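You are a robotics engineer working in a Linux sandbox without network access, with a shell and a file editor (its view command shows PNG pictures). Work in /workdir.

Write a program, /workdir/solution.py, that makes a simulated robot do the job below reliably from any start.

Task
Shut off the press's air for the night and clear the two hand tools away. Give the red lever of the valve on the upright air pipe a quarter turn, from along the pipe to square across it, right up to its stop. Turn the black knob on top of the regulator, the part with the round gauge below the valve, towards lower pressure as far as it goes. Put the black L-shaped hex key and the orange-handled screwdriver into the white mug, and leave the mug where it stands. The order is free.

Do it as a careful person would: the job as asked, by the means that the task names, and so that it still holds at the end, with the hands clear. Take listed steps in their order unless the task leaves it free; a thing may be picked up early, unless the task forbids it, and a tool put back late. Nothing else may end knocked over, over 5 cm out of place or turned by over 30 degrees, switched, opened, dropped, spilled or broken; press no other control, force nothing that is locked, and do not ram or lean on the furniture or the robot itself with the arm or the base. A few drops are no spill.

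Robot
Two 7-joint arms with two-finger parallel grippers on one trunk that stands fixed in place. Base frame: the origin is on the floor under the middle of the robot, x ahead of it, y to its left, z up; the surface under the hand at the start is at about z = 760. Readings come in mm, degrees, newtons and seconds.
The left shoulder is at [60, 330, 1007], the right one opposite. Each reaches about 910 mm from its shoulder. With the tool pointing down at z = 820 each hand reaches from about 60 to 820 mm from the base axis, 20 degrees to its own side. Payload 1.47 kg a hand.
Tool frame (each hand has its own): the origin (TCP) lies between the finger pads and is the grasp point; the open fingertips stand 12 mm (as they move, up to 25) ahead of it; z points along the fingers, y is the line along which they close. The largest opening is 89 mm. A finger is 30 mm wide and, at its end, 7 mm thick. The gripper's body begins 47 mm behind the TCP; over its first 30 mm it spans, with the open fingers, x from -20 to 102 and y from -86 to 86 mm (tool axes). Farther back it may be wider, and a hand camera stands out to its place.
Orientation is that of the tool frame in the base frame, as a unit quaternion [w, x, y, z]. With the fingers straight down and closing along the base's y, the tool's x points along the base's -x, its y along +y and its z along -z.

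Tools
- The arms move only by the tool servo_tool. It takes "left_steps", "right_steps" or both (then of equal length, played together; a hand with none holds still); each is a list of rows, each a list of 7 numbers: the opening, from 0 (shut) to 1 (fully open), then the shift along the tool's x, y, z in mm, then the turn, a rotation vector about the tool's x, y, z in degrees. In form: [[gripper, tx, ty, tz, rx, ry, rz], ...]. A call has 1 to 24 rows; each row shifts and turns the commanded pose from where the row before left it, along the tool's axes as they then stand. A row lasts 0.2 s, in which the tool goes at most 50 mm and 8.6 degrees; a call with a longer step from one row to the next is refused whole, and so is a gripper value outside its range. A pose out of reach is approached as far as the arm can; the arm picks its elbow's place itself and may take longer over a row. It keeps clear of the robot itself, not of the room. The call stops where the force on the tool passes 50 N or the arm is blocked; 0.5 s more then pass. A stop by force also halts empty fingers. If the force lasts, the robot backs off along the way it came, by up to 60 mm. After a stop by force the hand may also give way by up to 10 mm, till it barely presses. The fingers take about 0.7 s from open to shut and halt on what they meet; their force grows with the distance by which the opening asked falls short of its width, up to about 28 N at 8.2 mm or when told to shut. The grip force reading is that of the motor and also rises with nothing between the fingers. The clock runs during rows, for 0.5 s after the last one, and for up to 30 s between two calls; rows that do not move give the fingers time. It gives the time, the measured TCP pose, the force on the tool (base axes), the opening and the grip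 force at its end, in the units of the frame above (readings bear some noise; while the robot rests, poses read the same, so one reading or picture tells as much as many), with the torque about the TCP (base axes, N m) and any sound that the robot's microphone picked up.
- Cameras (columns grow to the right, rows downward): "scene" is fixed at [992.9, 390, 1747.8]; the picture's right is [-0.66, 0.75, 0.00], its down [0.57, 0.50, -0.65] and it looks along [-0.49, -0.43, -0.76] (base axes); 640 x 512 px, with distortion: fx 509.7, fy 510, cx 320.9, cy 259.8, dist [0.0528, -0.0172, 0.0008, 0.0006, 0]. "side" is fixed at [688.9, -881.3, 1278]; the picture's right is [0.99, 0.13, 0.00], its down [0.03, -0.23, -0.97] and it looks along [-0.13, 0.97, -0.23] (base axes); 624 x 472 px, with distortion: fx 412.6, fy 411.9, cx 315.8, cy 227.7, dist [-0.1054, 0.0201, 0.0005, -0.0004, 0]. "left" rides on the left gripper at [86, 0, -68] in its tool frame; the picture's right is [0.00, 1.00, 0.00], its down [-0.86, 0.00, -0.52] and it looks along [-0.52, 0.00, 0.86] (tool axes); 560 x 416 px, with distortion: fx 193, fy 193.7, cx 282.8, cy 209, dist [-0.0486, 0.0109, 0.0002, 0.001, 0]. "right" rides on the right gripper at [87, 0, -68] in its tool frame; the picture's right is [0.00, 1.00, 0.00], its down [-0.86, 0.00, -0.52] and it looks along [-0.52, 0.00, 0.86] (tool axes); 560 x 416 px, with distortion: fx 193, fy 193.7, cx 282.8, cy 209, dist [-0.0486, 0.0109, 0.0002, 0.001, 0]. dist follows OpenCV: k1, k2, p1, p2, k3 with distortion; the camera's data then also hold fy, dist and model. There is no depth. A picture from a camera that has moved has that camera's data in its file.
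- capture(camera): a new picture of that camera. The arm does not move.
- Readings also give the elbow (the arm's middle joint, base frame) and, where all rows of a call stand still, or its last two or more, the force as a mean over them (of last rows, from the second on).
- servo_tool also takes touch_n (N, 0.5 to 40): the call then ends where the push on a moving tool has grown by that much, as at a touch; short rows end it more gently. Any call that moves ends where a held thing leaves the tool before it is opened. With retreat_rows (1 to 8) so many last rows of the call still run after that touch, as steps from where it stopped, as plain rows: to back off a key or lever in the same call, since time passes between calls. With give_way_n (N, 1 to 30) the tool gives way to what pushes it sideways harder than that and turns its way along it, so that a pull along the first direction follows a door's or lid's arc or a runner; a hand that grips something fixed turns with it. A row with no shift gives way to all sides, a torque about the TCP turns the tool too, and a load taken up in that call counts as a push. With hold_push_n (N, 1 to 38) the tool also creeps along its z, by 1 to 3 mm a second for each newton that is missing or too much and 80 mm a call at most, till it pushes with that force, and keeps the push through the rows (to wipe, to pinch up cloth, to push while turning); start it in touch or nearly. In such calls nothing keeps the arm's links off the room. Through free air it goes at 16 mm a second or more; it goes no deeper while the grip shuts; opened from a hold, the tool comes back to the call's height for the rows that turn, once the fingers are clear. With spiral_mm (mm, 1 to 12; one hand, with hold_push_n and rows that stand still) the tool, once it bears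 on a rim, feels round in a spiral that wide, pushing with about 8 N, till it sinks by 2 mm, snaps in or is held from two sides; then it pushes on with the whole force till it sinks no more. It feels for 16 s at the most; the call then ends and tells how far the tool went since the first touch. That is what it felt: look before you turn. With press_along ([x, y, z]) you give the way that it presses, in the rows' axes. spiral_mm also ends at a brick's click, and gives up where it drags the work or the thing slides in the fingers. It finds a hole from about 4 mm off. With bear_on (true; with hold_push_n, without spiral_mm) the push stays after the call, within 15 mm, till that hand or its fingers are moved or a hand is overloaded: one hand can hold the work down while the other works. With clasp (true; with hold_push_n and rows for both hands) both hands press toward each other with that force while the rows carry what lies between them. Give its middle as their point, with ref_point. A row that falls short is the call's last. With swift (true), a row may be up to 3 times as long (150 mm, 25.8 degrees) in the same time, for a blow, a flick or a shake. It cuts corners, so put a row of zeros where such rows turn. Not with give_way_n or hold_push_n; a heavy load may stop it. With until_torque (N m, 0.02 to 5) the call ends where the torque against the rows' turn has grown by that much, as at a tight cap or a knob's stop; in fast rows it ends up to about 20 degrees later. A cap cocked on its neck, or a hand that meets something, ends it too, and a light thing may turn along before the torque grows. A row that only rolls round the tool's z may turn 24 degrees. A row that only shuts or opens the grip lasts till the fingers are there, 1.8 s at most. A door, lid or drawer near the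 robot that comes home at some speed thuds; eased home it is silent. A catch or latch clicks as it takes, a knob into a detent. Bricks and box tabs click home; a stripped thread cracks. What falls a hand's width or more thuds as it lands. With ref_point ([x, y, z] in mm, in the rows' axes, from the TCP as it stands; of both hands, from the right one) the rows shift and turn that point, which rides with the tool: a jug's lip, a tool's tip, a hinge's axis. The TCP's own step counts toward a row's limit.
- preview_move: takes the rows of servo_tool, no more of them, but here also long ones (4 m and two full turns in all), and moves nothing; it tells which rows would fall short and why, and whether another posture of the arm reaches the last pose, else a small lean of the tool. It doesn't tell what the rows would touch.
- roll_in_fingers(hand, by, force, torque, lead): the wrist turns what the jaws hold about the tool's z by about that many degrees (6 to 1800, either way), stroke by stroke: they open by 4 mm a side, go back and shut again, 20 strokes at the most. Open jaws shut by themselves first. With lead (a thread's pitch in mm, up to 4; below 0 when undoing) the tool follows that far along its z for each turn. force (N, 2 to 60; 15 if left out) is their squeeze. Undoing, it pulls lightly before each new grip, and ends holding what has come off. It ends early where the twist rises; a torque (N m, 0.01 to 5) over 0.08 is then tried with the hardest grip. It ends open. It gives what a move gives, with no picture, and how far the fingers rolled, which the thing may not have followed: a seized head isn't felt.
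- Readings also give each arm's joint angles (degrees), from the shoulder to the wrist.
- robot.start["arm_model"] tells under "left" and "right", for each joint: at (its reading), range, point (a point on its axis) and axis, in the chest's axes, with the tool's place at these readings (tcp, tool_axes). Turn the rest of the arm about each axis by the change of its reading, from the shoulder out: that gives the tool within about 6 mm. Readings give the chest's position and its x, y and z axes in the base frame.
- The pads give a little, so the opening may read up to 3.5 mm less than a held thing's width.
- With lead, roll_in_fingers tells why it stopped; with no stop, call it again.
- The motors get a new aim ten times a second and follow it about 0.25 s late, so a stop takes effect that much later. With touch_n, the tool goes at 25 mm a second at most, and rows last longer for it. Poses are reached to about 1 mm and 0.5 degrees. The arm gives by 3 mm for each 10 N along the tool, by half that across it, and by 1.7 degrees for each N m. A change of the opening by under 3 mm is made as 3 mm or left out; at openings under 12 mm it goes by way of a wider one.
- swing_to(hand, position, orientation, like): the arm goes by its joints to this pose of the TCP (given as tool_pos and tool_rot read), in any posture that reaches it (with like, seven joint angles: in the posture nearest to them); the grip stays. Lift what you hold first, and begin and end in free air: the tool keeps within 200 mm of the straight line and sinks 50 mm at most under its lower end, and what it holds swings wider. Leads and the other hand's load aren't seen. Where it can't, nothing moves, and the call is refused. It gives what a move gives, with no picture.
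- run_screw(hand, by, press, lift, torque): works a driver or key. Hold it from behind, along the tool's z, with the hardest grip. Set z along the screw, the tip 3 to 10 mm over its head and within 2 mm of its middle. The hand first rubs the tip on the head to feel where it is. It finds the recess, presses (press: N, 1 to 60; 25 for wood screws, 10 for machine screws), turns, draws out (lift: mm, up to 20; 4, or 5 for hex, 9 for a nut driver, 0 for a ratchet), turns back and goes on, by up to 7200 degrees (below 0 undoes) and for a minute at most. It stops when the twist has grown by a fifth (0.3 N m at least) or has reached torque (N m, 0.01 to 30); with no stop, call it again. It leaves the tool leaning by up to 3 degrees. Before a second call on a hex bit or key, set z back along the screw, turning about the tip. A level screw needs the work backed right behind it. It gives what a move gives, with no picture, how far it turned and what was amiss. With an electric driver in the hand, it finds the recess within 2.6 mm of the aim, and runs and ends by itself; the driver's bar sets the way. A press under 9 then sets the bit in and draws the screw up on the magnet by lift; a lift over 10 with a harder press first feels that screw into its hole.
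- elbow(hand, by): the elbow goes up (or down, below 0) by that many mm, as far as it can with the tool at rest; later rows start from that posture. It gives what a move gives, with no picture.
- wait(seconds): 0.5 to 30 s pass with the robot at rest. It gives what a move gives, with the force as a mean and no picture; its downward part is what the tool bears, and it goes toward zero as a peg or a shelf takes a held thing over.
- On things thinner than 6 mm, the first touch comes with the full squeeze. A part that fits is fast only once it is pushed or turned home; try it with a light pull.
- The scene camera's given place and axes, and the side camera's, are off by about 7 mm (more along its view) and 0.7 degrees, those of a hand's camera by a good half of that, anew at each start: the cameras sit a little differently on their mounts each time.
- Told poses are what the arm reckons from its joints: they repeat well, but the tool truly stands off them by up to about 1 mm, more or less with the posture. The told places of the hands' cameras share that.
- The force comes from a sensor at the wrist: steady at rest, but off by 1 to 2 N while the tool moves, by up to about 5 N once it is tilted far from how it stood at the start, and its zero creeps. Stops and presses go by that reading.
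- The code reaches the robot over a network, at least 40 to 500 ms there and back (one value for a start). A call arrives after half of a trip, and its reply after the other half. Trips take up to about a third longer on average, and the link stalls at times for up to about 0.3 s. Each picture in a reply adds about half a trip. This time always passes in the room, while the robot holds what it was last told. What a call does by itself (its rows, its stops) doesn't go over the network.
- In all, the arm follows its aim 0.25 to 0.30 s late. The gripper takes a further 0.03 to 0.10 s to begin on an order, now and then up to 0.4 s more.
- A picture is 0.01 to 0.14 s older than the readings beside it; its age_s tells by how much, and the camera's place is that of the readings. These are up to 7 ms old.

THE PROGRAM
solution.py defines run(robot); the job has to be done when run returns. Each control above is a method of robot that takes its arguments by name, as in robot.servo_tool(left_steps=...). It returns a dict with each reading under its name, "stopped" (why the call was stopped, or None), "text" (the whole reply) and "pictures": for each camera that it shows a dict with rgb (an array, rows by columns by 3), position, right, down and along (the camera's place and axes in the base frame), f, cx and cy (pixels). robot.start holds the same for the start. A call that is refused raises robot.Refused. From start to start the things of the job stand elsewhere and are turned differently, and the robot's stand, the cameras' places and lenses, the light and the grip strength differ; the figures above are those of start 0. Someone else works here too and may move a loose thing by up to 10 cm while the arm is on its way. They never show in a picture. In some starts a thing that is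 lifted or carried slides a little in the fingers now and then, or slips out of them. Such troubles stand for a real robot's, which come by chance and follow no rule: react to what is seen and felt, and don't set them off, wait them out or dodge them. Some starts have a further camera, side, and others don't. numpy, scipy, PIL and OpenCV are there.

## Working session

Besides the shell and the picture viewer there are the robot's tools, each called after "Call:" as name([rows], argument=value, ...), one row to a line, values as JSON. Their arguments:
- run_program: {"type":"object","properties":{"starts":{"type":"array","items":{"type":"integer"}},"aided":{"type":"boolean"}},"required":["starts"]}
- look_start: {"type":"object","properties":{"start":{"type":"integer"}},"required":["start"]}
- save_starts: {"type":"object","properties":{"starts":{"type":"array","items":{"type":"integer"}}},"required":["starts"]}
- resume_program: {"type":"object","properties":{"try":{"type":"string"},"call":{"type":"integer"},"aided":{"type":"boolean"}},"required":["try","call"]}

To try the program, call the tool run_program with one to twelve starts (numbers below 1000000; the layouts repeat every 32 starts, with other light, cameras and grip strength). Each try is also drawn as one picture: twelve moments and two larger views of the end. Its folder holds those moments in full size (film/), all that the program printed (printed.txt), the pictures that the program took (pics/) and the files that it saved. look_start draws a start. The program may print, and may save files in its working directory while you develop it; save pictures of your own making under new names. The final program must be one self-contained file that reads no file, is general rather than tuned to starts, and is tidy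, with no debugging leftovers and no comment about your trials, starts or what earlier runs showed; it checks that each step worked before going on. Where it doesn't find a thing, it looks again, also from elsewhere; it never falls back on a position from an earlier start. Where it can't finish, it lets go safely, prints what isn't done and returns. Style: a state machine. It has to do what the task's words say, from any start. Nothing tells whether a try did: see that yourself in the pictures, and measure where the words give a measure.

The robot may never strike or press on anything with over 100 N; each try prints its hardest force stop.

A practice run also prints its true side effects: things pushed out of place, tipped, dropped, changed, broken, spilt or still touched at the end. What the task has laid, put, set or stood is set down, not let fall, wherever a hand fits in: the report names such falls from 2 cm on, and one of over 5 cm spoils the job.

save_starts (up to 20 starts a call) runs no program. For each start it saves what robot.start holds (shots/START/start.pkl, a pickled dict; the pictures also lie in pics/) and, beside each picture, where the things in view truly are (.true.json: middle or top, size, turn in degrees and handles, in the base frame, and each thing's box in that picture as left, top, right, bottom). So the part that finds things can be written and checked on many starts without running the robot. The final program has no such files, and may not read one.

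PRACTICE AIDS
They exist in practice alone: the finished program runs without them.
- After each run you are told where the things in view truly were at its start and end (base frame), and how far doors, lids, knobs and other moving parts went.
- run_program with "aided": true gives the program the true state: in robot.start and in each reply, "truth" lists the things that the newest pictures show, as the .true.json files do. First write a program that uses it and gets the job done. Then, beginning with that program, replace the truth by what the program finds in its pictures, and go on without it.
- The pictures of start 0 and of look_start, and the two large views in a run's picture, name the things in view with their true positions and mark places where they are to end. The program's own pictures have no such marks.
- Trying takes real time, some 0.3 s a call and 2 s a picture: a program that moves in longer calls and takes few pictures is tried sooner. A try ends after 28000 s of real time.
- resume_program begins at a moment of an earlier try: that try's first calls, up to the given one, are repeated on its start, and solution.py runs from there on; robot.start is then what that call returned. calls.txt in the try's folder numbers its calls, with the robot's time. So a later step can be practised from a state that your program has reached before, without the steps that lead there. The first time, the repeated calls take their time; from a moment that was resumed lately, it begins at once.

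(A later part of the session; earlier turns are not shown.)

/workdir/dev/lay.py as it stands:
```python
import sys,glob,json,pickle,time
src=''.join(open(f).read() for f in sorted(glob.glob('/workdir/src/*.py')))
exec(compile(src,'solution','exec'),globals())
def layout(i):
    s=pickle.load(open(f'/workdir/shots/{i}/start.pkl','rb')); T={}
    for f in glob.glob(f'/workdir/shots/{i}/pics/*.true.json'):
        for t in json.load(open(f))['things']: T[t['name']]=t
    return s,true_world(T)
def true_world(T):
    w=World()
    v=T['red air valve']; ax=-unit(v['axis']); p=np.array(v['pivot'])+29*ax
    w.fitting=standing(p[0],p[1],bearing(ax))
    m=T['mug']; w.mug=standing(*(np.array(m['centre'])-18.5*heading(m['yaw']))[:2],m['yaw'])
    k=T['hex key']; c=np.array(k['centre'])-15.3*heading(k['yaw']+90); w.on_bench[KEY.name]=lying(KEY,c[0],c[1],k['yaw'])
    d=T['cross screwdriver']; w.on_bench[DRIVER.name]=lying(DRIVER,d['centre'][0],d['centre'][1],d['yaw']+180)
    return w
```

```bash
cd /workdir && cat src/g_sight.py src/h_find.py src/i_eyes.py
```

```text
# ---------------------------------------------------------------- outlines

# Weights for the logarithms of red, green and blue: how the inside of an edge differs from its outside.
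DARK, PALE, GREY, BLACK = (-1.2, 0, 0), (0, 0, 1.2), (-1.5, 0, 1.5), (-1.7, 0, 1.1)
RED, BRASS, ORANGE = (1.5, -1.5, 0), (0.8, 0.8, -1.6), (1.5, 0, -1.5)


def edge(first, last, count, colour, out, radius=0.0, facing=(0, 0, 0)):
    """Bits of the outline of a line with that radius: place, tangent, outward side, seen from, colour, radius."""
    first, last = np.array(first, float), np.array(last, float)
    return np.array([[*(first + (last - first) * (k + 0.5) / count), *unit(last - first), *out, *facing, *colour, radius]
                     for k in range(count)])


def bar(first, last, count, colour, radius):
    """Both sides of a round bar."""
    return [edge(a, b, count, colour, (0, 0, 0), radius) for a, b in ((first, last), (last, first))]


def ring(centre, radius, count, colour, side=1, facing=0, frame=np.eye(3)):
    """A circle about the frame's z; with facing, only its near (1) or far (-1) part counts."""
    bits = []
    for yaw in np.arange(count) * 360 / count:
        out, along = frame @ heading(yaw), frame @ heading(yaw + 90)
        place = centre + radius * out
        bits.append(edge(place - along, place + along, 1, colour, side * out, facing=facing * out))
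    return np.vstack(bits)


def mirrored(bits):
    return np.vstack([bits, bits * ((1, -1, 1) * 4 + (1, 1, 1, 1))])


class Outline:
    """The edges of a thing in its own frame, in parts that all have to show."""

    def __init__(self, *parts, seesaw=0.0):
        bits = np.vstack(parts).astype(np.float32)
        self.place, self.tangent, self.out, self.facing, self.colour = (bits[:, k:k + 3] for k in range(0, 15, 3))
        self.radius = bits[:, 15]
        self.parts = np.repeat(np.eye(len(parts), dtype=np.float32), [len(part) for part in parts], axis=0)
        self.seesaw = seesaw      # when it slopes, it rests this far from its origin

    def poses(self, states):
        """The poses for rows of x, y, z, yaw, pitch and roll."""
        points = states[:, :3] + self.seesaw * np.abs(np.sin(np.radians(states[:, 4:5]))) * Z
        return points, Rotation.from_euler("ZYX", states[:, 3:], degrees=True).as_matrix()

    def pose(self, state):
        points, turns = self.poses(state[None])
        return points[0], turns[0]


HAND_OUTLINE = Outline(
    mirrored(edge((11, 44.4, 9.2), (-11, 44.4, 9.2), 7, DARK, Z)),
    mirrored(edge((-14, 44.4, 6), (-14, 44.4, -24), 7, DARK, -X)),
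    mirrored(edge((14.5, 47, 10.1), (14.5, 50, 10.1), 3, DARK, Z)),
    mirrored(edge((14.5, 53.5, -6), (14.5, 53.7, -24), 7, DARK, Y)),
    mirrored(edge((11.4, 64.4, -40), (11.4, 71.4, -47), 7, DARK, Y)),
    edge((26.7, -25, -49.1), (26.7, 25, -49.1), 10, PALE, Z))
KEY_OUTLINE = Outline(
    *bar((-46, 0, 0), (-2, 0, 0), 5, BLACK, 2.9), *bar((-2, 0, 0), (40, 0, 0), 5, BLACK, 2.9),
    *bar((45, 7, 0), (45, 32, 0), 4, BLACK, 2.9), np.vstack(bar((-44, 0, 0), (44, 0, 0), 4, GREY, 2.9)),
    np.vstack([edge((-46, -1, 0), (-46, 1, 0), 2, BLACK, -X, 2), edge((44, 31.5, 0), (46, 31.5, 0), 2, BLACK, Y, 2)]),
    seesaw=KEY_BEND)
DRIVER_OUTLINE = Outline(
    *map(np.vstack, zip(bar((29, 0, 0), (43, 0, 0), 2, DARK, 15), bar((43, 0, 0), (83, 0, 0), 5, DARK, 16.2))),
    edge((26.5, -7, 12.2), (26.5, 7, 12.2), 4, GREY, -X), edge((86, -9, 15), (86, 9, 15), 4, GREY, X),
    *bar((-8, 0, 0), (-98, 0, 0), 9, GREY, 3))
MUG_OUTLINE = Outline(
    ring(MUG_RIM * Z, MUG_OUTER + 0.5, 40, PALE, facing=-1),
    ring(MUG_RIM * Z, MUG_INNER - 0.5, 20, np.multiply(PALE, 2), side=-1))
HANDLE_OUTLINE = Outline(*bar((48, 0, 838), (72, 0, 832), 6, PALE, 7))
LEVER_OUTLINE = Outline(
    *(edge((0, 5.5 * side, SLEEVE[0] + 3), (0, 5.5 * side, SLEEVE[1] - 3), 9, RED, side * Y, 3.5) for side in (1, -1)),
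    np.vstack([edge((0, -6, SLEEVE[0] + 3), (0, 6, SLEEVE[0] + 3), 3, RED, -Z, 3),
               edge((0, -6, SLEEVE[1] - 3), (0, 6, SLEEVE[1] - 3), 3, RED, Z, 3)]))
NEEDLE_OUTLINE = Outline(*bar((-1, 0, 3), (-1, 0, 18), 8, (0.8, -2, 0), 0.8))
BENCH_EDGE = edge((-620, BENCH_SIDE, BENCH), (-60, BENCH_SIDE, BENCH), 16, ORANGE, Y)


def fitting_outline(lever, *more):
    """The lever at that angle, the valve's body, the dial and the knob."""
    R, sleeve = turn(-X, lever), LEVER_OUTLINE
    return Outline(
        np.column_stack([sleeve.place @ R.T + PIVOT, sleeve.tangent @ R.T, sleeve.out @ R.T, sleeve.facing,
                         sleeve.colour, sleeve.radius]),
        np.vstack(bar((0, 0, 1094), (0, 0, 1118), 4, BRASS, 15)),
        ring(DIAL, DIAL_RADIUS, 20, PALE, frame=axes(X, Z)),
        np.vstack([*bar(KNOB + 4 * Z, KNOB + 26 * Z, 4, DARK, KNOB_RADIUS),
                   ring(KNOB, KNOB_RADIUS, 12, DARK, facing=1)]), *more)


# ---------------------------------------------------------------- matching outlines to pictures

# What an open hand hides from its own camera, in the tool's frame; this is the left half.
OWN_HAND = np.array([(20, 0, -45), (20, 33, -45), (-17, 48, -32), (-17, 42, -25), (-17, 42, 14), (17, 42, 14),
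                     (17, 54, 14), (17, 60, -22), (17, 76, -32), (17, 100, -62), (30, 110, -95), (50, 0, -95)], float)


class View:
    """A picture and its camera; a hand's camera comes with the tool's pose."""

    def __init__(self, picture, hand=None, tool=None):
        self.hand, self.tool, self.picture = hand, tool, picture
        self.told = np.array(picture["position"], float)
        self.eye = self.told
        self.R = np.array([picture["right"], picture["down"], picture["along"]], float).T
        rgb = cv2.GaussianBlur(np.asarray(picture["rgb"], np.float32), (0, 0), 0.6)
        self.image = np.dstack([np.log(rgb + 10), np.ones(rgb.shape[:2], np.float32)])

    def mount(self, offset):
        """Take the camera as standing this far from its told place in the tool's frame, and blank out the hand."""
        self.eye = self.told + self.tool[1] @ offset
        corners = np.vstack([OWN_HAND, OWN_HAND[::-1] * (1, -1, 1)])
        border = np.vstack([chain(a, b, 6) for a, b in zip(corners, corners[1:])])
        pixels = self.pixels((out_of(self.tool, border) - self.eye) @ self.R)
        clear = np.ones(self.image.shape[:2], np.float32)
        cv2.fillPoly(clear, [np.round(pixels).astype(np.int32)], 0)
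        self.image[..., 3] = clear

    def pixels(self, seen):
        """Pixels of points in the camera's frame."""
        k1, k2, p1, p2, k3 = self.picture.get("dist", (0,) * 5)
        depth = np.maximum(seen[..., 2], 1e-3)
        x, y = np.clip(seen[..., 0] / depth, -3, 3), np.clip(seen[..., 1] / depth, -3, 3)
        square = x * x + y * y
        scale = 1 + square * (k1 + square * (k2 + square * k3))
        u = x * scale + 2 * p1 * x * y + p2 * (square + 2 * x * x)
        v = y * scale + p1 * (square + 2 * y * y) + 2 * p2 * x * y
        focal = self.picture["f"]
        u, v = focal * u + self.picture["cx"], self.picture.get("fy", focal) * v + self.picture["cy"]
        return np.stack([u, v], -1) - 0.5

    def colours(self, seen):
        """The logarithms of the colours at a table of points in the camera's frame, and whether each shows."""
        found = cv2.remap(self.image, self.pixels(seen).astype(np.float32), None, cv2.INTER_LINEAR)
        return found[..., :3], (found[..., 3] > 0.99) & (seen[..., 2] > 20)

    def colours_at(self, points):
        return self.colours((points - self.eye) @ self.R)

    def contrast(self, outline, states, slack, gain):
        """For each state and bit of the outline: how well the edge shows, and whether it is in sight."""
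        points, turns = outline.poses(states)
        to_camera = (turns.transpose(0, 2, 1) @ self.R).astype(np.float32)
        ray = outline.place - ((self.eye - points)[:, None] @ turns).astype(np.float32)
        normal = np.cross(outline.tangent, ray)
        normal /= np.sqrt((normal ** 2).sum(-1, keepdims=True)) + 1e-6
        normal *= np.where((normal * outline.out).sum(-1, keepdims=True) < 0, np.float32(-1), np.float32(1))
        seen, normal = ray @ to_camera, normal @ to_camera
        step = np.float32(slack / self.picture["f"]) * np.abs(seen[..., 2])
        inward = np.where(outline.radius > 0, np.maximum(outline.radius - step, 0), -step)
        inside, shown_in = self.colours(seen + inward[..., None] * normal)
        outside, shown_out = self.colours(seen + (outline.radius + step)[..., None] * normal)
        shown = shown_in & shown_out & ((ray * outline.facing).sum(-1) <= 0)
        return np.tanh(gain * ((inside - outside) * outline.colour).sum(-1)) * shown, shown


def match(views, outline, states, slack=1.5, strict=0.0):
    """How well an outline shows in each state, up to 1; a strict match minds the worst part more than the contrast."""
    scores = []
    for first in range(0, len(states), 4000):
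        some = states[first:first + 4000]
        contrast, shown = map(sum, zip(*(view.contrast(outline, some, slack, 0.7 + 3 * strict) for view in views)))
        counts = np.maximum(shown.astype(np.float32) @ outline.parts, 0.5 * outline.parts.sum(0))
        parts = contrast @ outline.parts / counts
        scores.append((1 - strict) * parts.mean(1) + strict * parts.min(1))
    return np.concatenate(scores)


def refine(views, outline, state, spread, rounds=8):
    """The best state near this one, by ever closer random trials; also how well it matches."""
    rng = np.random.default_rng(0)
    for shrink in 0.65 ** np.arange(rounds):
        trials = np.vstack([state, state + rng.normal(size=(250, 6)) * spread * shrink])
        scores = match(views, outline, trials, 1 + 2 * shrink)
        state = trials[np.argsort(-scores)[:1 if shrink > 0.5 else 6]].mean(0)
    return state, match(views, outline, state[None], 2.5, 0.5)[0]


def search(view, outline, states, spread, keep=6):
    """The best of many rough states once they are refined, and how well it matches."""
    found = []
    scores = match([view], outline, states, 3.5, 0.25) if len(states) else []
    while len(found) < keep and np.max(scores, initial=0) > 0.1:
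        best = states[np.argmax(scores)]
        found.append(refine([view], outline, best, spread))
        apart = np.abs(states - best)
        scores = np.where((apart[:, :2].max(1) < 14) & (np.abs(wrap(apart[:, 3:])).max(1) < 25), 0, scores)
    return max(found, key=lambda pair: pair[1], default=(None, 0.0))


def camera_offset(views):
    """How far a hand's camera stands from its told place, going by the outline of the open fingers."""
    blank = [View(dict(view.picture, position=into(view.tool, view.told), right=view.R[:, 0] @ view.tool[1],
                       down=view.R[:, 1] @ view.tool[1], along=view.R[:, 2] @ view.tool[1])) for view in views]
    shifts = np.array([(*shift, 0, 0, 0) for shift in itertools.product(np.arange(-13.5, 14, 1.5), repeat=3)])
    best = shifts[match(blank, HAND_OUTLINE, shifts, 4).argmax()]
    return -refine(blank, HAND_OUTLINE, best, (2, 2, 2, 0, 0, 0))[0][:3]


# ---------------------------------------------------------------- finding things

NEARBY = 150.0           # how far from its last place a thing is looked for first


def states_at(points, *turns, back=0.0):
    """States for every point with every yaw, pitch and roll; the points lie that far along the thing's x."""
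    angles = np.tile(list(itertools.product(*turns)), (len(points), 1))
    points = np.repeat(points, np.prod([len(values) for values in turns]), axis=0)
    yaws = np.radians(angles[:, 0])
    return np.hstack([points - back * np.column_stack([np.cos(yaws), np.sin(yaws), 0 * yaws]), angles])


def bench_grid(view, fitting, step, near):
    """A table of points on the bench top, and which of them are free and in plain view, near a point if given."""
    x, y = np.mgrid[-680:120:step, -620:190:step]
    points = out_of(fitting, np.stack([x, y, np.full(x.shape, BENCH)], -1))
    rays = unit(view.eye - points)
    free = (x > BENCH_FRONT + 5) & (y < BENCH_SIDE - 5) & ((x < -85) | (y > -300)) & (rays[..., 2] > 0.5)
    for name, distance in fixed_equipment(fitting):
        if name == "rods":
            free &= distance(points + 20 * rays) > 0
    if near is not None:
        free &= np.linalg.norm((points - near)[..., :2], axis=-1) < NEARBY
    return points, free


def dark_spots(view, fitting, near, height, width, count):
    """The points at that height over the bench where a dark bar of that width is likeliest to lie."""
    step = min(width / 3, 5)
    points, free = bench_grid(view, fitting, step, near)
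    points = points + height * Z
    colours, shown = view.colours_at(points)
    tone = ndimage.gaussian_filter(colours @ (2, 0, -1), 0.2 * width / step)
    depth = (ndimage.grey_closing(tone, int(1.3 * width / step) * 2 + 1) - tone) * (free & shown)
    depth *= (depth >= ndimage.maximum_filter(depth, (3, 1))) | (depth >= ndimage.maximum_filter(depth, (1, 3)))
    order = np.argsort(-depth, axis=None)[:count]
    return points.reshape(-1, 3)[order[depth.ravel()[order] > 0.2]]


def find_key(view, fitting, near=None):
    spots = dark_spots(view, fitting, near, KEY.height, 6, 1200)
    states = states_at(spots, range(0, 360, 8), (0,) if near is None else (0, 11), (0, 180), back=20)
    return search(view, KEY_OUTLINE, states, (3, 3, 0, 4, 0, 0))


def key_slope(view, key, driver):
    """The key's slope; it is propped if it crosses the screwdriver's bright shaft and hides it there."""
    along_key, along_driver = crossing(key, driver)
    if not (-36 < along_key < 10 and -100 < along_driver < -4 and abs(key[1][:, 0] @ driver[1][:, 0]) < 0.9):
        return 0.0
    x, y = np.mgrid[-9:9.1:0.5, -10:10.1:0.5]
    patch = out_of(key, along_key * X) + x[..., None] * key[1][:, 0] + y[..., None] * driver[1][:, 0]
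    blue = np.exp(view.colours_at(patch)[0][..., 2])
    on_key, beside = (blue[:, lanes].mean(1) for lanes in (np.abs(y[0]) <= 1.5, np.abs(y[0]) >= 6))
    row = beside.argmax()
    hidden = on_key[row] - on_key.min() < 0.77 * (beside[row] - on_key.min())
    return propped_slope(driver, along_key, along_driver) if hidden and beside[row] > 1.4 * np.median(beside) else 0.0


def find_driver(view, fitting, near=None):
    spots = dark_spots(view, fitting, near, DRIVER.height, 30, 1200)
    states = states_at(spots, range(0, 360, 4), [DRIVER.droop], [0], back=56)
    return search(view, DRIVER_OUTLINE, states, (4, 4, 0, 3, 0, 0))


def find_mug(view, fitting, near=None):
    points, free = bench_grid(view, fitting, 4, near)
    colours, shown = view.colours_at(points + (MUG_RIM - BENCH) * Z)
    pale = shown & (colours[..., 2] > colours[..., 0] - 0.25) & (colours[..., 2] > np.percentile(view.image[..., 2], 55))
    free &= ndimage.uniform_filter(pale.astype(float), 21) > 0.2
    return search(view, MUG_OUTLINE, states_at(points[free] - BENCH * Z, [0], [0], [0]), (3, 3, 0, 0, 0, 0))


def find_fitting(view):
    """Try every distance and yaw towards each red patch of the picture."""
    yaws, pitches = np.radians(np.mgrid[-90:110:0.25, -35:50:0.25])
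    rays = np.stack([np.cos(yaws), np.sin(yaws), -np.tan(pitches)], -1)
    colours, shown = view.colours_at(view.eye + 500 * rays)
    redness = (colours[..., 0] - colours[..., 1:].max(-1) - np.abs(colours[..., 1] - colours[..., 2])) * shown
    patches, count = ndimage.label(redness > 0.45)
    places = []
    for patch in range(1, count + 1):
        ray = rays[patches == patch]
        along = np.arange(120, 1100, 8.0)[:, None] * ray.mean(0) + view.eye
        if len(ray) > 12:
            places += list(along[np.abs(along[:, 2] - PIVOT[2] - np.mean(SLEEVE)) < 30] * (1, 1, 0))
    states = states_at(np.reshape(places, (-1, 3)), range(-70, 91, 5), [0], [0], back=PIVOT[0])
    return search(view, fitting_outline(0), states, (5, 5, 0, 4, 0, 0))


def find_pointer(view, outline, fitting, pivot):
    """The angle of the lever or the needle from straight up towards the fitting's y, and how well it matches."""
    points = out_of(fitting, pivot + np.array(list(itertools.product([0], (-2, 0, 2), (-2, 0, 2)))))
    states = states_at(points, [bearing(fitting[1][:, 0])], [0], range(-180, 180, 3))
    state, score = search(view, outline, states, (1, 1, 1, 0, 0, 3), keep=2)
    return (None, 0.0) if state is None else (-state[5], score)


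def find_handle(view, mug):
    states = states_at(mug[None], range(0, 360, 3), [0], [0])
    return states[match([view], HANDLE_OUTLINE, states, 3, 0.25).argmax(), 3]


def orange_in_mug(view, mug):
    """From above: the share of the mug's mouth in which the screwdriver's orange shows."""
    x, y = np.mgrid[-32:33, -32:33]
    colours, shown = view.colours_at(mug + np.stack([x, y, np.full(x.shape, MUG_RIM)], -1))
    return np.mean((shown & (colours[..., 0] - colours[..., 2] > 0.6))[np.hypot(x, y) < MUG_INNER - 3])


def streak_in_mug(view, mug):
    """From above: the bearing of the darkest narrow streak across the mug's inner wall, and how dark it is."""
    yaws = np.arange(0, 360, 2)
    points = np.array([heading(yaw) for yaw in yaws])[:, None] * np.arange(26, 32)[:, None] + mug + MUG_RIM * Z
    green = view.colours_at(points)[0][..., 1]
    depth = np.median(ndimage.grey_closing(green, (17, 1), mode="wrap") - green, axis=1)
    return yaws[depth.argmax()], depth.max()


# ---------------------------------------------------------------- looking

PIPE_SPOTS = ((850, 100), (800, 430), (850, -200), (950, 0), (950, 350), (750, -400))
BENCH_SPOTS = ((-430, -130), (-240, -230), (-240, 0), (-520, -300), (-520, 30), (-100, -120), (-430, -380))
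FINDERS = {"mug": find_mug, DRIVER.name: find_driver, KEY.name: find_key}
LEAST_MATCH = {"fitting": 0.5, "mug": 0.4, DRIVER.name: 0.5, KEY.name: 0.48}
SURE_MARGIN = 0.12


class Eyes:
    """Looks with the hands' cameras and keeps the world up to date."""

    def __init__(self, robot, body, world):
        self.robot, self.body, self.world = robot, body, world
        self.of_fingers = {hand: [View(robot.start["pictures"][hand], hand, body.pose(hand))] for hand in HANDS}
        self.of_fitting = []
        self.offsets = {}
        self.last_places = {}

    def view(self, hand):
        """A new picture; the first few of each hand also tell how its camera is mounted."""
        self.body.grip(hand, WIDEST)
        view = View(self.robot.capture(camera=hand)["pictures"][hand], hand, self.body.pose(hand))
        if len(self.of_fingers[hand]) < 5:
            self.of_fingers[hand].append(view)
            self.offsets[hand] = camera_offset(self.of_fingers[hand])
        for each in self.of_fingers[hand] + [view]:
            each.mount(self.offsets[hand])
        return view

    def look(self, target, distances, downs, yaws):
        """Take a camera to where it sees the target and give its picture, or None if neither gets there."""
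        route = self.body.best_route(look_work(np.array(target, float), distances, downs, yaws))
        if route is None:
            return None
        self.body.begin(route, WIDEST)
        return self.view(route.hand)

    def look_down(self, target, distances, fan=30):
        yaws = bearing(self.world.fitting[1][:, 0]) + np.arange(-fan, fan + 1, 15)
        return self.look(target, distances, (90, 80, 68), yaws)

    def locate_fitting(self):
        """Look along the back of the bench for the red lever, then make sure of it from close by."""
        world = self.world
        for x, y in PIPE_SPOTS:
            view = self.look((x, y, 930), (520, 580, 640), (26, 34), bearing((x, y / 2)) + np.arange(-20, 21, 10))
            for close in (False, True):
                state, score = find_fitting(view) if view else (None, 0.0)
                world.fitting = standing(*state[[0, 1, 3]]) if score > LEAST_MATCH["fitting"] else None
                if world.fitting is None:
                    break
                if close:
                    self.note_fitting(view)
                    return True
                view = self.look(out_of(world.fitting, (-20, -45, 1020)), (300, 260, 340), (22, 30),
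                                 state[3] + np.arange(-20, 21, 10))
        return False

    def note_fitting(self, view):
        """Fit the fitting and the bench's edge to all the pictures that were taken before the lever was moved."""
        world = self.world
        if world.lever < 3 and len(self.of_fitting) < 6:
            self.of_fitting.append(view)
            state = np.array([*world.fitting[0], bearing(world.fitting[1][:, 0]), 0, 0])
            state, _ = refine(self.of_fitting, fitting_outline(0, BENCH_EDGE), state, (3, 3, 0, 3, 0, 0))
            world.fitting = standing(*state[[0, 1, 3]])

    def pointer(self, hand, outline, pivot):
        """The angle of the lever or of the gauge's needle, or None if it can't be made out."""
        view = self.view(hand)
        self.note_fitting(view)
        angle, score = find_pointer(view, outline, self.world.fitting, pivot)
        return angle if score > 0.55 else None

    def note(self, name, view, state):
        """Enter a thing in the world."""
        world = self.world
        if name == "mug":
            world.mug = standing(*state[:2], find_handle(view, state[:3]))
        elif name == DRIVER.name:
            world.on_bench[name] = DRIVER_OUTLINE.pose(state)
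        else:
            driver = world.on_bench.get(DRIVER.name)
            state[4] = key_slope(view, KEY_OUTLINE.pose(state), driver) if driver else 0.0
            world.on_bench[name] = KEY_OUTLINE.pose(refine([view], KEY_OUTLINE, state, (2, 2, 0, 2, 0, 0))[0])
        self.last_places[name] = np.array([*state[:2], BENCH])

    def confirm(self, name, view):
        """Find a thing again near its last place; tells whether it was found."""
        state, score = FINDERS[name](view, self.world.fitting, self.last_places[name])
        if score > LEAST_MATCH[name]:
            self.note(name, view, state)
        return score > LEAST_MATCH[name]

    def seek(self, name, views, spots):
        """Find a thing in these pictures, adding more from above the spots till it is sure; tells whether it was."""
        best = (LEAST_MATCH[name], None, None)
        for k in itertools.count():
            while k == len(views) and spots and best[0] < LEAST_MATCH[name] + SURE_MARGIN:
                view = self.look_down(*spots.pop(0))
                if view:
                    views.append(view)
                    self.note_fitting(view)
            if k == len(views):
                break
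            state, score = FINDERS[name](views[k], self.world.fitting)
            if score > best[0]:
                best = (score, views[k], state)
        if best[1]:
            self.note(name, *best[1:])
        return bool(best[1])

    def look_into_mug(self):
        """Note where the mug stands and what is in it; gives the picture, or None if the mug is not where it was."""
        world = self.world
        for _ in range(3):
            place = world.mug[0]
            view = self.look_down(place + MUG_RIM * Z, (260, 300, 350), fan=90)
            if not view or not self.confirm("mug", view):
                return None
            if np.linalg.norm(world.mug[0] - place) < 12:
                break
        if orange_in_mug(view, world.mug[0]) > 0.05:
            world.in_mug[DRIVER.name] = (np.zeros(3), (MUG_RIM - MUG_FLOOR) * Z)
        else:
            world.in_mug.clear()
            yaw, depth = streak_in_mug(view, world.mug[0])
            if depth > 0.17:
                world.in_mug[KEY.name] = (4 * heading(yaw), 33 * heading(yaw) + (MUG_RIM - MUG_FLOOR) * Z)
        return view

    def survey(self):
        """Find the mug and the tools that are not in it, beginning where they were last."""
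        world = self.world
        spots = [(self.last_places[name], (240, 300, 370)) for name in (KEY.name, DRIVER.name)
                 if name in self.last_places and name not in world.in_mug]
        spots += [(out_of(world.fitting, (x, y, BENCH)), (370, 330, 410)) for x, y in BENCH_SPOTS]
        views = []
        view = world.mug and self.look_into_mug()
        view = view or self.seek("mug", views, spots) and self.look_into_mug()
        if view:
            views.append(view)
        else:
            world.mug, world.in_mug = None, {}
        for name in (DRIVER.name, KEY.name):
            if name in world.in_mug or not self.seek(name, views, spots):
                world.on_bench.pop(name, None)
```

```bash
cd /workdir && cat dev/sim.py dev/data.py dev/ev.py dev/brief.sh aided/z_log.py; ls runs dev
```

```text
"""Play the planner's steps without the robot: sim.py fixed|random first last"""
from lay import *
mode=sys.argv[1]; ids=range(int(sys.argv[2]),int(sys.argv[3])) if len(sys.argv)==4 else [int(a) for a in sys.argv[3:]]
def scatter(w,rng):
    w.on_bench.clear()
    for tool in (DRIVER,KEY):
        while True:
            p=out_of(w.fitting,(rng.uniform(-600,-30),rng.uniform(-420,110),0))
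            pose=lying(tool,p[0],p[1],rng.uniform(0,360),tool is KEY and rng.random()<0.3); b=load_of(tool,pose); q=into(w.fitting,b[:,:3])
            if q[:,0].min()>-625 and q[:,1].max()<145 and q[:,0].max()<20 and min((d(b[:,:3])-b[:,3]).min() for n,d in w.obstacles() if n!='bench')>8: break
        w.on_bench[tool.name]=pose
for i in ids:
    s,w0=layout(i%32)
    class R: start=s
    job=Job(R); w=job.world; w.fitting,w.mug,w.lever=w0.fitting,w0.mug,90; w.on_bench.update(w0.on_bench); job.turned={'knob','valve'}
    if mode=='random': scatter(w,np.random.default_rng(i))
    pos=lambda n: f'({w.on_bench[n][0][0]:.0f},{w.on_bench[n][0][1]:.0f})'
    line=f'{i:3d} pipe {w.fitting[0][:2].round()} mug {w.mug[0][:2].round()} k{pos(KEY.name)} d{pos(DRIVER.name)}:'; t=time.time(); n=0
    job.TRIES={KEY.name:8,DRIVER.name:5}
    while True:
        nxt=job.choose()
        if nxt==job.finish: break
        if nxt==job.survey: line+=' STUCK'; continue
        st=job.step; o=st.route.option; n+=1
        if st.state==job.stow:
            h=heading(bearing(o.poses[4][1][:,2])); w.in_mug[st.part.name]=(4*h,33*h+88*Z); del w.on_bench[st.part.name]
            line+=f' {"FLAT" if st.part is KEY else "stow"}-{st.route.hand[0]}'
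        else:
            w.on_bench[st.part.name]=o.detail
            if hasattr(job,'fetched') and len(o.poses)==7: job.fetched[st.part.name]+=1
            line+=f' prop-{st.route.hand[0]}' if len(o.poses)==9 else f' f{st.part.name[0]}-{st.route.hand[0]}{pos(st.part.name)}'
    print(line,f'n={n}',f'{time.time()-t:.0f}s','FAILED' if job.open_goals() else '',flush=True)
from lay import *
import re,os
def shots(pattern='0[12]*',tags='.'):
    """(file, view, truth, names seen) of hand pictures with open fingers"""
    for f in sorted(glob.glob(f'/workdir/runs/{pattern}/*.pkl')):
        if not re.search(tags,f.split('/')[-1]): continue
        x=pickle.load(open(f,'rb'))
        if len(x)!=4 or x[0]['rgb'].shape!=(416,560,3): continue
        c,rd,T,seen=x
        h=min(HANDS,key=lambda h:np.linalg.norm(np.array(rd[h+'_tool_pos'])-c['position']))
        if rd[h+'_width']<87: continue
        w,x,y,z=rd[h+'_tool_rot']
        yield f[14:-4],View(c,h,(np.array(rd[h+'_tool_pos']),Rotation.from_quat([x,y,z,w]).as_matrix())),T,seen
def key_of(f,v): return int(f.split('start')[1].split('/')[0]),v.hand
def offsets(): return pickle.load(open('/workdir/dev/offsets.pkl','rb'))
def draw(v,outline,state,im=None,s=2,col=(0,255,0)):
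    if im is None: im=cv2.resize(np.ascontiguousarray(v.picture['rgb']),None,fx=s,fy=s,interpolation=cv2.INTER_CUBIC)
    p=outline.pose(np.asarray(state,float)); ray=outline.place-into(p,v.eye); n=unit(np.cross(outline.tangent,ray)); n*=np.where((n*outline.out).sum(1,keepdims=True)<0,-1,1)
    ok=(ray*outline.facing).sum(1)<=0
    for u in v.pixels((out_of(p,outline.place+n*outline.radius[:,None])-v.eye)@v.R)[ok]:
        cv2.circle(im,tuple(np.round((u+0.5)*s-0.5).astype(int)),1,col,-1)
    return im
np.set_printoptions(precision=2,suppress=True,linewidth=200)
def true_state(T,what):
    if what=='key':
        k=T['hex key']; off=np.array(k['centre'])-k['handles'][0]; side=heading(k['yaw']+90)
        fl=off@side<0; c=np.array(k['centre'])-15.3*side*(-1 if fl else 1)
        sl=np.degrees(np.arcsin(np.clip((k['foot_top_z'][1]-k['foot_top_z'][0]-5)/95,0,1)))
        if sl<3: sl=0
        c=c-(45*(1-np.cos(np.radians(sl))))*heading(k['yaw'])*0
        return np.array([c[0],c[1],BENCH+2.5,k['yaw'],sl,180*fl])
    if what=='driver':
        d=T['cross screwdriver']; return np.array([d['centre'][0],d['centre'][1],BENCH+DRIVER.height,d['yaw']+180,DRIVER.droop,0])
    w=true_world(T)
    if what=='mug': return np.array([*w.mug[0],bearing(w.mug[1][:,0]),0,0])
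    return np.array([*w.fitting[0],bearing(w.fitting[1][:,0]),0,0])
def crop(v,items,centre,half=50,s=5,gamma=0.7):
    im=cv2.resize((255*(v.picture['rgb']/255.)**gamma).astype(np.uint8),None,fx=s,fy=s,interpolation=cv2.INTER_CUBIC)
    for o,st in items: draw(v,o,st,im,s)
    u=v.pixels((np.array(centre)-v.eye)@v.R)
    return cv2.getRectSubPix(im,(2*half*s,2*half*s),tuple(map(float,np.round(u*s))))
def sheet(name,ims,cols):
    ims=list(ims)
    while len(ims)%cols: ims.append(ims[0]*0)
    cv2.imwrite(f'/workdir/v/{name}.png',np.vstack([np.hstack(ims[i:i+cols]) for i in range(0,len(ims),cols)])[...,::-1])
def mounted(pattern='0[12]*',tags='.'):
    O=offsets()
    for f,v,T,seen in shots(pattern,tags):
        v.mount(O[key_of(f,v)]); yield f,v,T,seen
def run_views(run,tags='.'):
    """views of one run, mounted by that run's own pictures"""
    all_=list(shots(run)); off={h:camera_offset([v for f,v,T,s in all_ if v.hand==h][:5]) for h in HANDS if any(v.hand==h for f,v,T,s in all_)}
    for f,v,T,seen in all_:
        if re.search(tags,f.split('/')[-1]): v.mount(off[v.hand]); yield f,v,T,seen
from data import *
what,pattern,tags=sys.argv[1:4]
F={'key':find_key,'driver':find_driver,'mug':find_mug}
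OUT={'key':KEY_OUTLINE,'driver':DRIVER_OUTLINE,'mug':MUG_OUTLINE,'fit':fitting_outline(0)}
rows=[];t=time.time()
for f,v,T,seen in mounted(pattern,tags):
    w=true_world(T); ts=true_state(T,what)
    st,sc=find_fitting(v) if what=='fit' else F[what](v,w.fitting,None if re.search('survey|mug',f) else ts[:3]+(20,-15,0))
    vis=v.contrast(OUT[what],ts[None],2,1)[1].mean()*(2 if what=='mug' else 1)
    name={'key':'hex key','driver':'cross screwdriver','mug':'mug','fit':'red air valve'}[what]
    gone=what in('key','driver') and T[name]['tilt']>40 and T[name]['foot_top_z'][1]>820
    e=np.full(6,999.) if st is None else np.r_[(st-ts)[:3],wrap((st-ts)[3:])]
    if what=='mug': e[3]=0
    rows.append((f,sc,vis,gone,e,st,ts,name in seen,np.linalg.norm(v.eye-OUT[what].pose(ts)[0]-(0,0,850 if what=='mug' else 1050 if what=='fit' else 0))))
pickle.dump(rows,open(f'/tmp/ev_{what}.pkl','wb'))
print(len(rows),'pictures',(time.time()-t)/len(rows),'s each')
ok=lambda r:np.abs(r[4][:2]).max()<12 and abs(r[4][3])<12 and abs(r[4][5])<12 and not r[3]
good=[r for r in rows if ok(r)]; bad=[r for r in rows if not ok(r)]
print('good',len(good),'score pct',np.percentile([r[1] for r in good],[0,2,10,50,90]))
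E=np.array([r[4] for r in good]); print('err mean',E.mean(0),'std',E.std(0),'max',np.abs(E).max(0))
print('lowest good'); [print(' ',r[0],round(r[1],2),'vis',round(r[2],2),r[4],round(r[8])) for r in sorted(good,key=lambda r:r[1])[:6]]
print('worst good'); [print(' ',r[0],round(r[1],2),'vis',round(r[2],2),r[4],round(r[8])) for r in sorted(good,key=lambda r:-np.abs(r[4][:4]).max())[:6]]
print('highest bad'); [print(' ',r[0],round(r[1],2),'vis',round(r[2],2),r[3],r[7],r[4],round(r[8])) for r in sorted(bad,key=lambda r:-r[1])[:10]]
print('visible but missed'); [print(' ',r[0],round(r[1],2),'vis',round(r[2],2),r[7],r[4],round(r[8])) for r in [r for r in bad if r[2]>0.9 and not r[3]][:15]]
#!/bin/bash
for d in /workdir/runs/$1*; do echo "== $(basename $d): $(grep -c 'picture' $d/printed.txt) pictures; $(grep -E '^#.*(SLIDE|STOW|TURN_KNOB|PUSH_LEVER|SURVEY)' $d/printed.txt | awk '{printf "%s ", $4}' | sed 's/TURN_KNOB/K/g; s/PUSH_LEVER/V/g; s/SURVEY/?/g; s/SLIDE/sl/g; s/STOW/ST/g')"; grep -E 'Setback|REFUSED|STOPPED|Not done|Traceback|Error|stays' $d/printed.txt | cut -c1-200; done


# ---------------------------------------------------------------- development log (not in the final program)
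import pickle, time as _time
np.set_printoptions(suppress=True)


def _true_states(T):
    out = {}
    if 'hex key' in T:
        k = T['hex key']; off = np.array(k['centre']) - k['handles'][0]; side = heading(k['yaw'] + 90)
        fl = off @ side < 0; c = np.array(k['centre']) - 15.3 * side * (-1 if fl else 1)
        sl = np.degrees(np.arcsin(np.clip((k['foot_top_z'][1] - k['foot_top_z'][0] - 5) / 95, 0, 1)))
        out[KEY.name] = (c[0], c[1], k['yaw'], sl)
    if 'cross screwdriver' in T:
        d = T['cross screwdriver']; out[DRIVER.name] = (d['centre'][0], d['centre'][1], d['yaw'] + 180, -4.2)
    if 'mug' in T:
        m = T['mug']; out['mug'] = (*(np.array(m['centre']) - 18.5 * heading(m['yaw']))[:2], m['yaw'], 0)
    if 'red air valve' in T:
        v = T['red air valve']; ax = -unit(v['axis']); p = np.array(v['pivot']) + 29 * ax
        out['fitting'] = (p[0], p[1], bearing(ax), 0)
    return out


class _Spy:
    def __init__(self, robot):
        self.robot, self.start, self.Refused = robot, robot.start, robot.Refused
        self.T = {t['name']: t for t in robot.start.get('truth', [])}
        self.seen, self.n, self.last, self.tag, self.calls = {}, 0, robot.start, 'start', 0
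        self.watch(robot.start)

    def watch(self, r):
        for t in r.get('truth', []):
            self.T[t['name']] = t
            if t['name'] in ('hex key', 'cross screwdriver', 'mug') and np.abs(np.array(t['centre']) - self.seen.get(t['name'], np.zeros(3))).max() > 3:
                self.seen[t['name']] = np.array(t['centre']); print('        true', t['name'], t['centre'], t['yaw'], t['tilt'])

    def __getattr__(self, name):
        def call(**k):
            try:
                r = getattr(self.robot, name)(**k)
            except self.Refused as e:
                print('     REFUSED', name, str(e)[:200]); raise
            self.calls += 1
            if name == 'capture':
                self.n += 1
                rd = {a: v for a, v in self.last.items() if a not in ('pictures', 'text', 'truth')}
                self.watch(r)
                pickle.dump((r['pictures'][k['camera']], rd, dict(self.T), [t['name'] for t in r.get('truth', [])]), open(f'{self.n:02d}_{self.tag}.pkl', 'wb'))
                print(f'   picture {self.n:02d}', k['camera'])
                return r
            self.last = r
            if name == 'servo_tool':
                h = 'left' if 'left_steps' in k else 'right'
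                if r['stopped'] or self.tag in ('stow', 'slide', 'recover', 'push_lever'):
                    print(f"     #{self.calls} t={r['time_s']:.0f} {h[0]} n{len(k[h + '_steps'])}", r[h + '_tool_pos'], 'F', r[h + '_ft_force'], 'w', r[h + '_width'], (r['stopped'] or '')[:75], r.get('sound') or '')
            elif r['stopped']:
                print('     STOPPED', name, r['stopped'])
            self.watch(r)
            return r
        return call


def run(robot):
    spy = _Spy(robot)
    job = Job(spy)
    began = _time.process_time()

    def err(name, pose):
        t = _true_states(spy.T).get(name)
        mine = np.array([*pose[0][:2], bearing(pose[1][:, 0]), slope(pose)])
        return f'{mine.round(1)}' + ('' if t is None else f' err {np.r_[mine[:2] - t[:2], wrap(mine[2:] - t[2:])].round(1)}')

    def spied(fn, show):
        def inner(*a, **k):
            r = fn(*a, **k); show(r, *a); return r
        inner.__name__ = fn.__name__
        return inner
    g = globals()
    for name in FINDERS:
        FINDERS[name] = spied(FINDERS[name], lambda r, *a, name=name: print(f'   find {name} {r[1]:.2f}', None if r[0] is None else r[0][[0, 1, 3]].round()))
    for name in ('find_fitting', 'find_pointer', 'orange_in_mug', 'streak_in_mug', 'camera_offset'):
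        g[name] = spied(g[name], lambda r, *a, name=name: print('  ', name, [None if x is None else np.round(x, 2).tolist() for x in (r if isinstance(r, tuple) else [r])]))
    w = job.world
    job.eyes.note = spied(job.eyes.note, lambda r, name, *a: print('   noted', name, err(name, w.mug if name == 'mug' else w.on_bench[name])))
    job.eyes.note_fitting = spied(job.eyes.note_fitting, lambda r, *a: w.lever < 3 and print('   fitting', err('fitting', w.fitting)))

    def entering(fn):
        def inner():
            spy.tag = fn.__name__
            st = job.step
            more = f'{job.goal} {st.state.__name__} {st.part and st.part.name} {st.route.hand} n{len(st.route.option.poses)} cost {st.route.cost:.1f}' if fn.__name__ in ('approach', 'slide', 'stow', 'turn_knob', 'push_lever') else ''
            print(f"#{spy.calls} t={spy.last['time_s']:.0f} cpu={_time.process_time() - began:.0f} {fn.__name__.upper()} {more}")
            return fn()
        inner.__name__ = fn.__name__
        return inner
    for name in ('locate', 'survey', 'choose', 'approach', 'turn_knob', 'push_lever', 'slide', 'stow', 'recover', 'finish'):
        setattr(job, name, entering(getattr(job, name)))
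    job.run()
    print(' ' * 3000)
dev:
V0.npy
V1.npy
V2.npy
V3.npy
V4.npy
V5.npy
base.py
bias.py
brief.sh
cal.py
cam0.py
d0.py
data.py
dims.py
e1.py
e2.py
e3.py
e4.py
e5.py
ev.py
ev0.py
hfit.py
kin0.py
lay.py
map.py
mont.py
offsets.pkl
p1.py
p2.py
show.py
sim.py
sw.py
t.py
x1.py

runs:
003_start0
004_start0
005_start0
006_start0
007_start11
007_start25
008_start1
009_start1
010_start1
011_start1
012_start1
012_start11
012_start17
012_start2
012_start23
012_start25
013_start10
013_start11
013_start18
013_start2
013_start25
013_start26
013_start27
013_start28
013_start30
013_start6
014_start1
014_start10
014_start26
014_start27
015_start10
015_start27
015_start6
016_start1
016_start6
017_start0
017_start10
017_start18
017_start26
017_start27
017_start6
018_start12
018_start16
018_start18
018_start2
018_start20
018_start21
018_start25
018_start28
018_start3
018_start30
019_start10
019_start18
019_start2
019_start21
019_start24
019_start25
019_start26
019_start27
020_start10
020_start18
020_start2
020_start21
020_start25
020_start26
020_start27
020_start28
021_start100
021_start101
021_start106
022_start102
022_start103
022_start104
022_start105
022_start107
022_start108
022_start109
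022_start110
022_start111
022_start112
```

```bash
cd /workdir && grep -E '^#|noted|Setback' runs/022_start112/printed.txt | head -90 | cut -c1-160; cat dev/lay.py | head -60
```

```text
#0 t=0 cpu=0 LOCATE 
#13 t=17 cpu=1 SURVEY 
   noted mug [322.3 295.1  39.   -0. ] err [1.7 0.8 0.  0. ]
   noted mug [322.  295.3  39.   -0. ] err [1.4 0.9 0.  0. ]
   noted screwdriver [499.6 208.6 -66.6  -4.2] err [ 3.6 -0.4 -1.6  0. ]
   noted hex key [689.3 -66.2  21.   -0. ] err [ 2.6 -1.  -1.   0. ]
#34 t=51 cpu=12 CHOOSE 
#34 t=51 cpu=13 APPROACH knob turn_knob None left n4 cost 5.3
#43 t=71 cpu=13 TURN_KNOB knob turn_knob None left n4 cost 4.2
#71 t=125 cpu=13 CHOOSE 
#71 t=125 cpu=14 APPROACH valve push_lever None left n10 cost 2.3
#74 t=128 cpu=14 PUSH_LEVER valve push_lever None left n10 cost 1.8
#92 t=149 cpu=14 CHOOSE 
#92 t=149 cpu=18 APPROACH hex key slide screwdriver left n7 cost 1.5
   noted screwdriver [496.2 208.8 -65.6  -4.2] err [ 0.2 -0.2 -0.6  0. ]
#95 t=158 cpu=18 SLIDE hex key slide screwdriver left n7 cost 0.9
   noted screwdriver [529.7 104.7 -66.6  -4.2] err [ 0.7  0.7 -0.6  0. ]
#106 t=173 cpu=19 CHOOSE 
#106 t=173 cpu=22 APPROACH hex key slide screwdriver left n7 cost 0.8
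   noted screwdriver [529.8 104.  -66.6  -4.2] err [ 0.8  0.  -0.6  0. ]
#108 t=178 cpu=23 SLIDE hex key slide screwdriver left n7 cost 0.8
   noted screwdriver [563.4 208.7 -67.2  -4.2] err [ 0.4 -0.3 -1.2  0. ]
#119 t=193 cpu=23 CHOOSE 
#119 t=193 cpu=26 APPROACH hex key slide screwdriver left n7 cost 1.0
   noted screwdriver [563.  209.  -66.9  -4.2] err [-0.  -0.  -0.9  0. ]
#121 t=197 cpu=27 SLIDE hex key slide screwdriver left n7 cost 1.0
   noted screwdriver [551.7  99.7 -67.   -4.2] err [-0.3 -0.3 -1.   0. ]
#132 t=213 cpu=27 CHOOSE 
#132 t=213 cpu=30 APPROACH hex key slide screwdriver left n7 cost 0.9
   noted screwdriver [551.8 100.3 -67.2  -4.2] err [-0.2  0.3 -1.2  0. ]
#134 t=218 cpu=31 SLIDE hex key slide screwdriver left n7 cost 0.8
   noted screwdriver [539.  210.3 -68.1  -4.2] err [ 0.  -0.7 -0.1  0. ]
#145 t=234 cpu=31 CHOOSE 
#145 t=234 cpu=34 APPROACH hex key slide screwdriver left n7 cost 0.9
   noted screwdriver [538.8 211.  -68.3  -4.2] err [-0.2 -0.  -0.3  0. ]
#147 t=239 cpu=35 SLIDE hex key slide screwdriver left n7 cost 0.8
   noted screwdriver [525.2 101.5 -69.6  -4.2] err [ 0.2 -0.5 -0.6  0. ]
#158 t=256 cpu=36 CHOOSE 
#158 t=256 cpu=39 APPROACH hex key slide screwdriver left n7 cost 0.8
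   noted screwdriver [524.9 101.9 -69.6  -4.2] err [-0.1 -0.1 -0.6  0. ]
#160 t=261 cpu=40 SLIDE hex key slide screwdriver left n7 cost 0.8
   noted screwdriver [558.6 206.8 -70.1  -4.2] err [ 0.6 -0.2 -1.1  0. ]
#171 t=276 cpu=40 CHOOSE 
#171 t=276 cpu=43 APPROACH hex key slide screwdriver left n7 cost 0.9
   noted screwdriver [558.3 206.5 -70.   -4.2] err [ 0.3 -0.5 -1.   0. ]
#173 t=280 cpu=44 SLIDE hex key slide screwdriver left n7 cost 0.9
   noted screwdriver [545.5  97.1 -70.6  -4.2] err [ 0.5  0.1 -0.6  0. ]
#184 t=295 cpu=44 CHOOSE 
#184 t=295 cpu=47 APPROACH hex key slide screwdriver left n7 cost 0.9
   noted screwdriver [545.4  96.6 -70.7  -4.2] err [ 0.4 -0.4 -0.7  0. ]
#186 t=300 cpu=48 SLIDE hex key slide screwdriver left n7 cost 0.8
   noted screwdriver [579.3 202.4 -71.   -4.2] err [0.3 0.4 0.  0. ]
#197 t=316 cpu=48 CHOOSE 
#197 t=316 cpu=51 APPROACH hex key slide screwdriver left n7 cost 0.9
   noted screwdriver [579.4 201.9 -71.   -4.2] err [ 0.4 -0.1 -0.   0. ]
#199 t=320 cpu=52 SLIDE hex key slide screwdriver left n7 cost 0.8
   noted screwdriver [523.2 106.6 -71.9  -4.2] err [ 0.2  0.6 -0.9  0. ]
#210 t=336 cpu=53 CHOOSE 
#210 t=336 cpu=56 APPROACH hex key slide screwdriver left n7 cost 0.9
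   noted screwdriver [523.  107.  -71.7  -4.2] err [ 0.   1.  -0.7  0. ]
#212 t=340 cpu=57 SLIDE hex key slide screwdriver left n7 cost 0.8
   noted screwdriver [557.4 212.3 -71.9  -4.2] err [ 0.4  0.3 -0.9  0. ]
#223 t=356 cpu=57 CHOOSE 
#223 t=356 cpu=60 APPROACH hex key slide screwdriver left n7 cost 0.8
   noted screwdriver [557.1 212.4 -72.   -4.2] err [ 0.1  0.4 -1.   0. ]
#225 t=360 cpu=61 SLIDE hex key slide screwdriver left n7 cost 0.8
   noted screwdriver [545.2 103.4 -72.3  -4.2] err [ 0.2  0.4 -0.3  0. ]
#236 t=377 cpu=61 CHOOSE 
#236 t=377 cpu=64 APPROACH hex key slide screwdriver left n7 cost 0.9
   noted screwdriver [545.5 103.2 -72.2  -4.2] err [ 0.5  0.2 -0.2  0. ]
#238 t=381 cpu=65 SLIDE hex key slide screwdriver left n7 cost 0.8
   noted screwdriver [577.7 208.8 -72.5  -4.2] err [ 0.7  0.8 -0.5  0. ]
#249 t=398 cpu=65 CHOOSE 
#249 t=398 cpu=68 APPROACH hex key slide screwdriver left n7 cost 0.9
   noted screwdriver [577.3 208.7 -72.5  -4.2] err [ 0.3  0.7 -0.5  0. ]
#251 t=402 cpu=69 SLIDE hex key slide screwdriver left n7 cost 0.8
   noted screwdriver [521.9 113.9 -72.6  -4.2] err [-0.1 -0.1 -0.6  0. ]
#262 t=417 cpu=69 CHOOSE 
#262 t=417 cpu=72 APPROACH hex key slide screwdriver left n7 cost 0.8
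   noted screwdriver [522.1 113.7 -72.7  -4.2] err [ 0.1 -0.3 -0.7  0. ]
#264 t=422 cpu=73 SLIDE hex key slide screwdriver left n7 cost 0.8
   noted screwdriver [555.8 218.5 -73.5  -4.2] err [-0.2  0.5 -0.5  0. ]
#275 t=438 cpu=73 CHOOSE 
#275 t=438 cpu=77 APPROACH hex key slide screwdriver left n7 cost 0.8
   noted screwdriver [555.8 217.6 -73.5  -4.2] err [-0.2 -0.4 -0.5  0. ]
#277 t=442 cpu=77 SLIDE hex key slide screwdriver left n7 cost 0.7
   noted screwdriver [544.1 109.7 -73.9  -4.2] err [ 0.1  0.7 -0.9  0. ]
#288 t=462 cpu=78 CHOOSE 
#288 t=462 cpu=81 APPROACH hex key slide screwdriver left n7 cost 0.8
   noted screwdriver [543.9 109.2 -73.7  -4.2] err [-0.1  0.2 -0.7  0. ]
import sys,glob,json,pickle,time
src=''.join(open(f).read() for f in sorted(glob.glob('/workdir/src/*.py')))
exec(compile(src,'solution','exec'),globals())
def layout(i):
    s=pickle.load(open(f'/workdir/shots/{i}/start.pkl','rb')); T={}
    for f in glob.glob(f'/workdir/shots/{i}/pics/*.true.json'):
        for t in json.load(open(f))['things']: T[t['name']]=t
    return s,true_world(T)
def true_world(T):
    w=World()
    v=T['red air valve']; ax=-unit(v['axis']); p=np.array(v['pivot'])+29*ax
    w.fitting=standing(p[0],p[1],bearing(ax))
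    m=T['mug']; w.mug=standing(*(np.array(m['centre'])-18.5*heading(m['yaw']))[:2],m['yaw'])
    k=T['hex key']; c=np.array(k['centre'])-15.3*heading(k['yaw']+90); w.on_bench[KEY.name]=lying(KEY,c[0],c[1],k['yaw'])
    d=T['cross screwdriver']; w.on_bench[DRIVER.name]=lying(DRIVER,d['centre'][0],d['centre'][1],d['yaw']+180)
    return w
```

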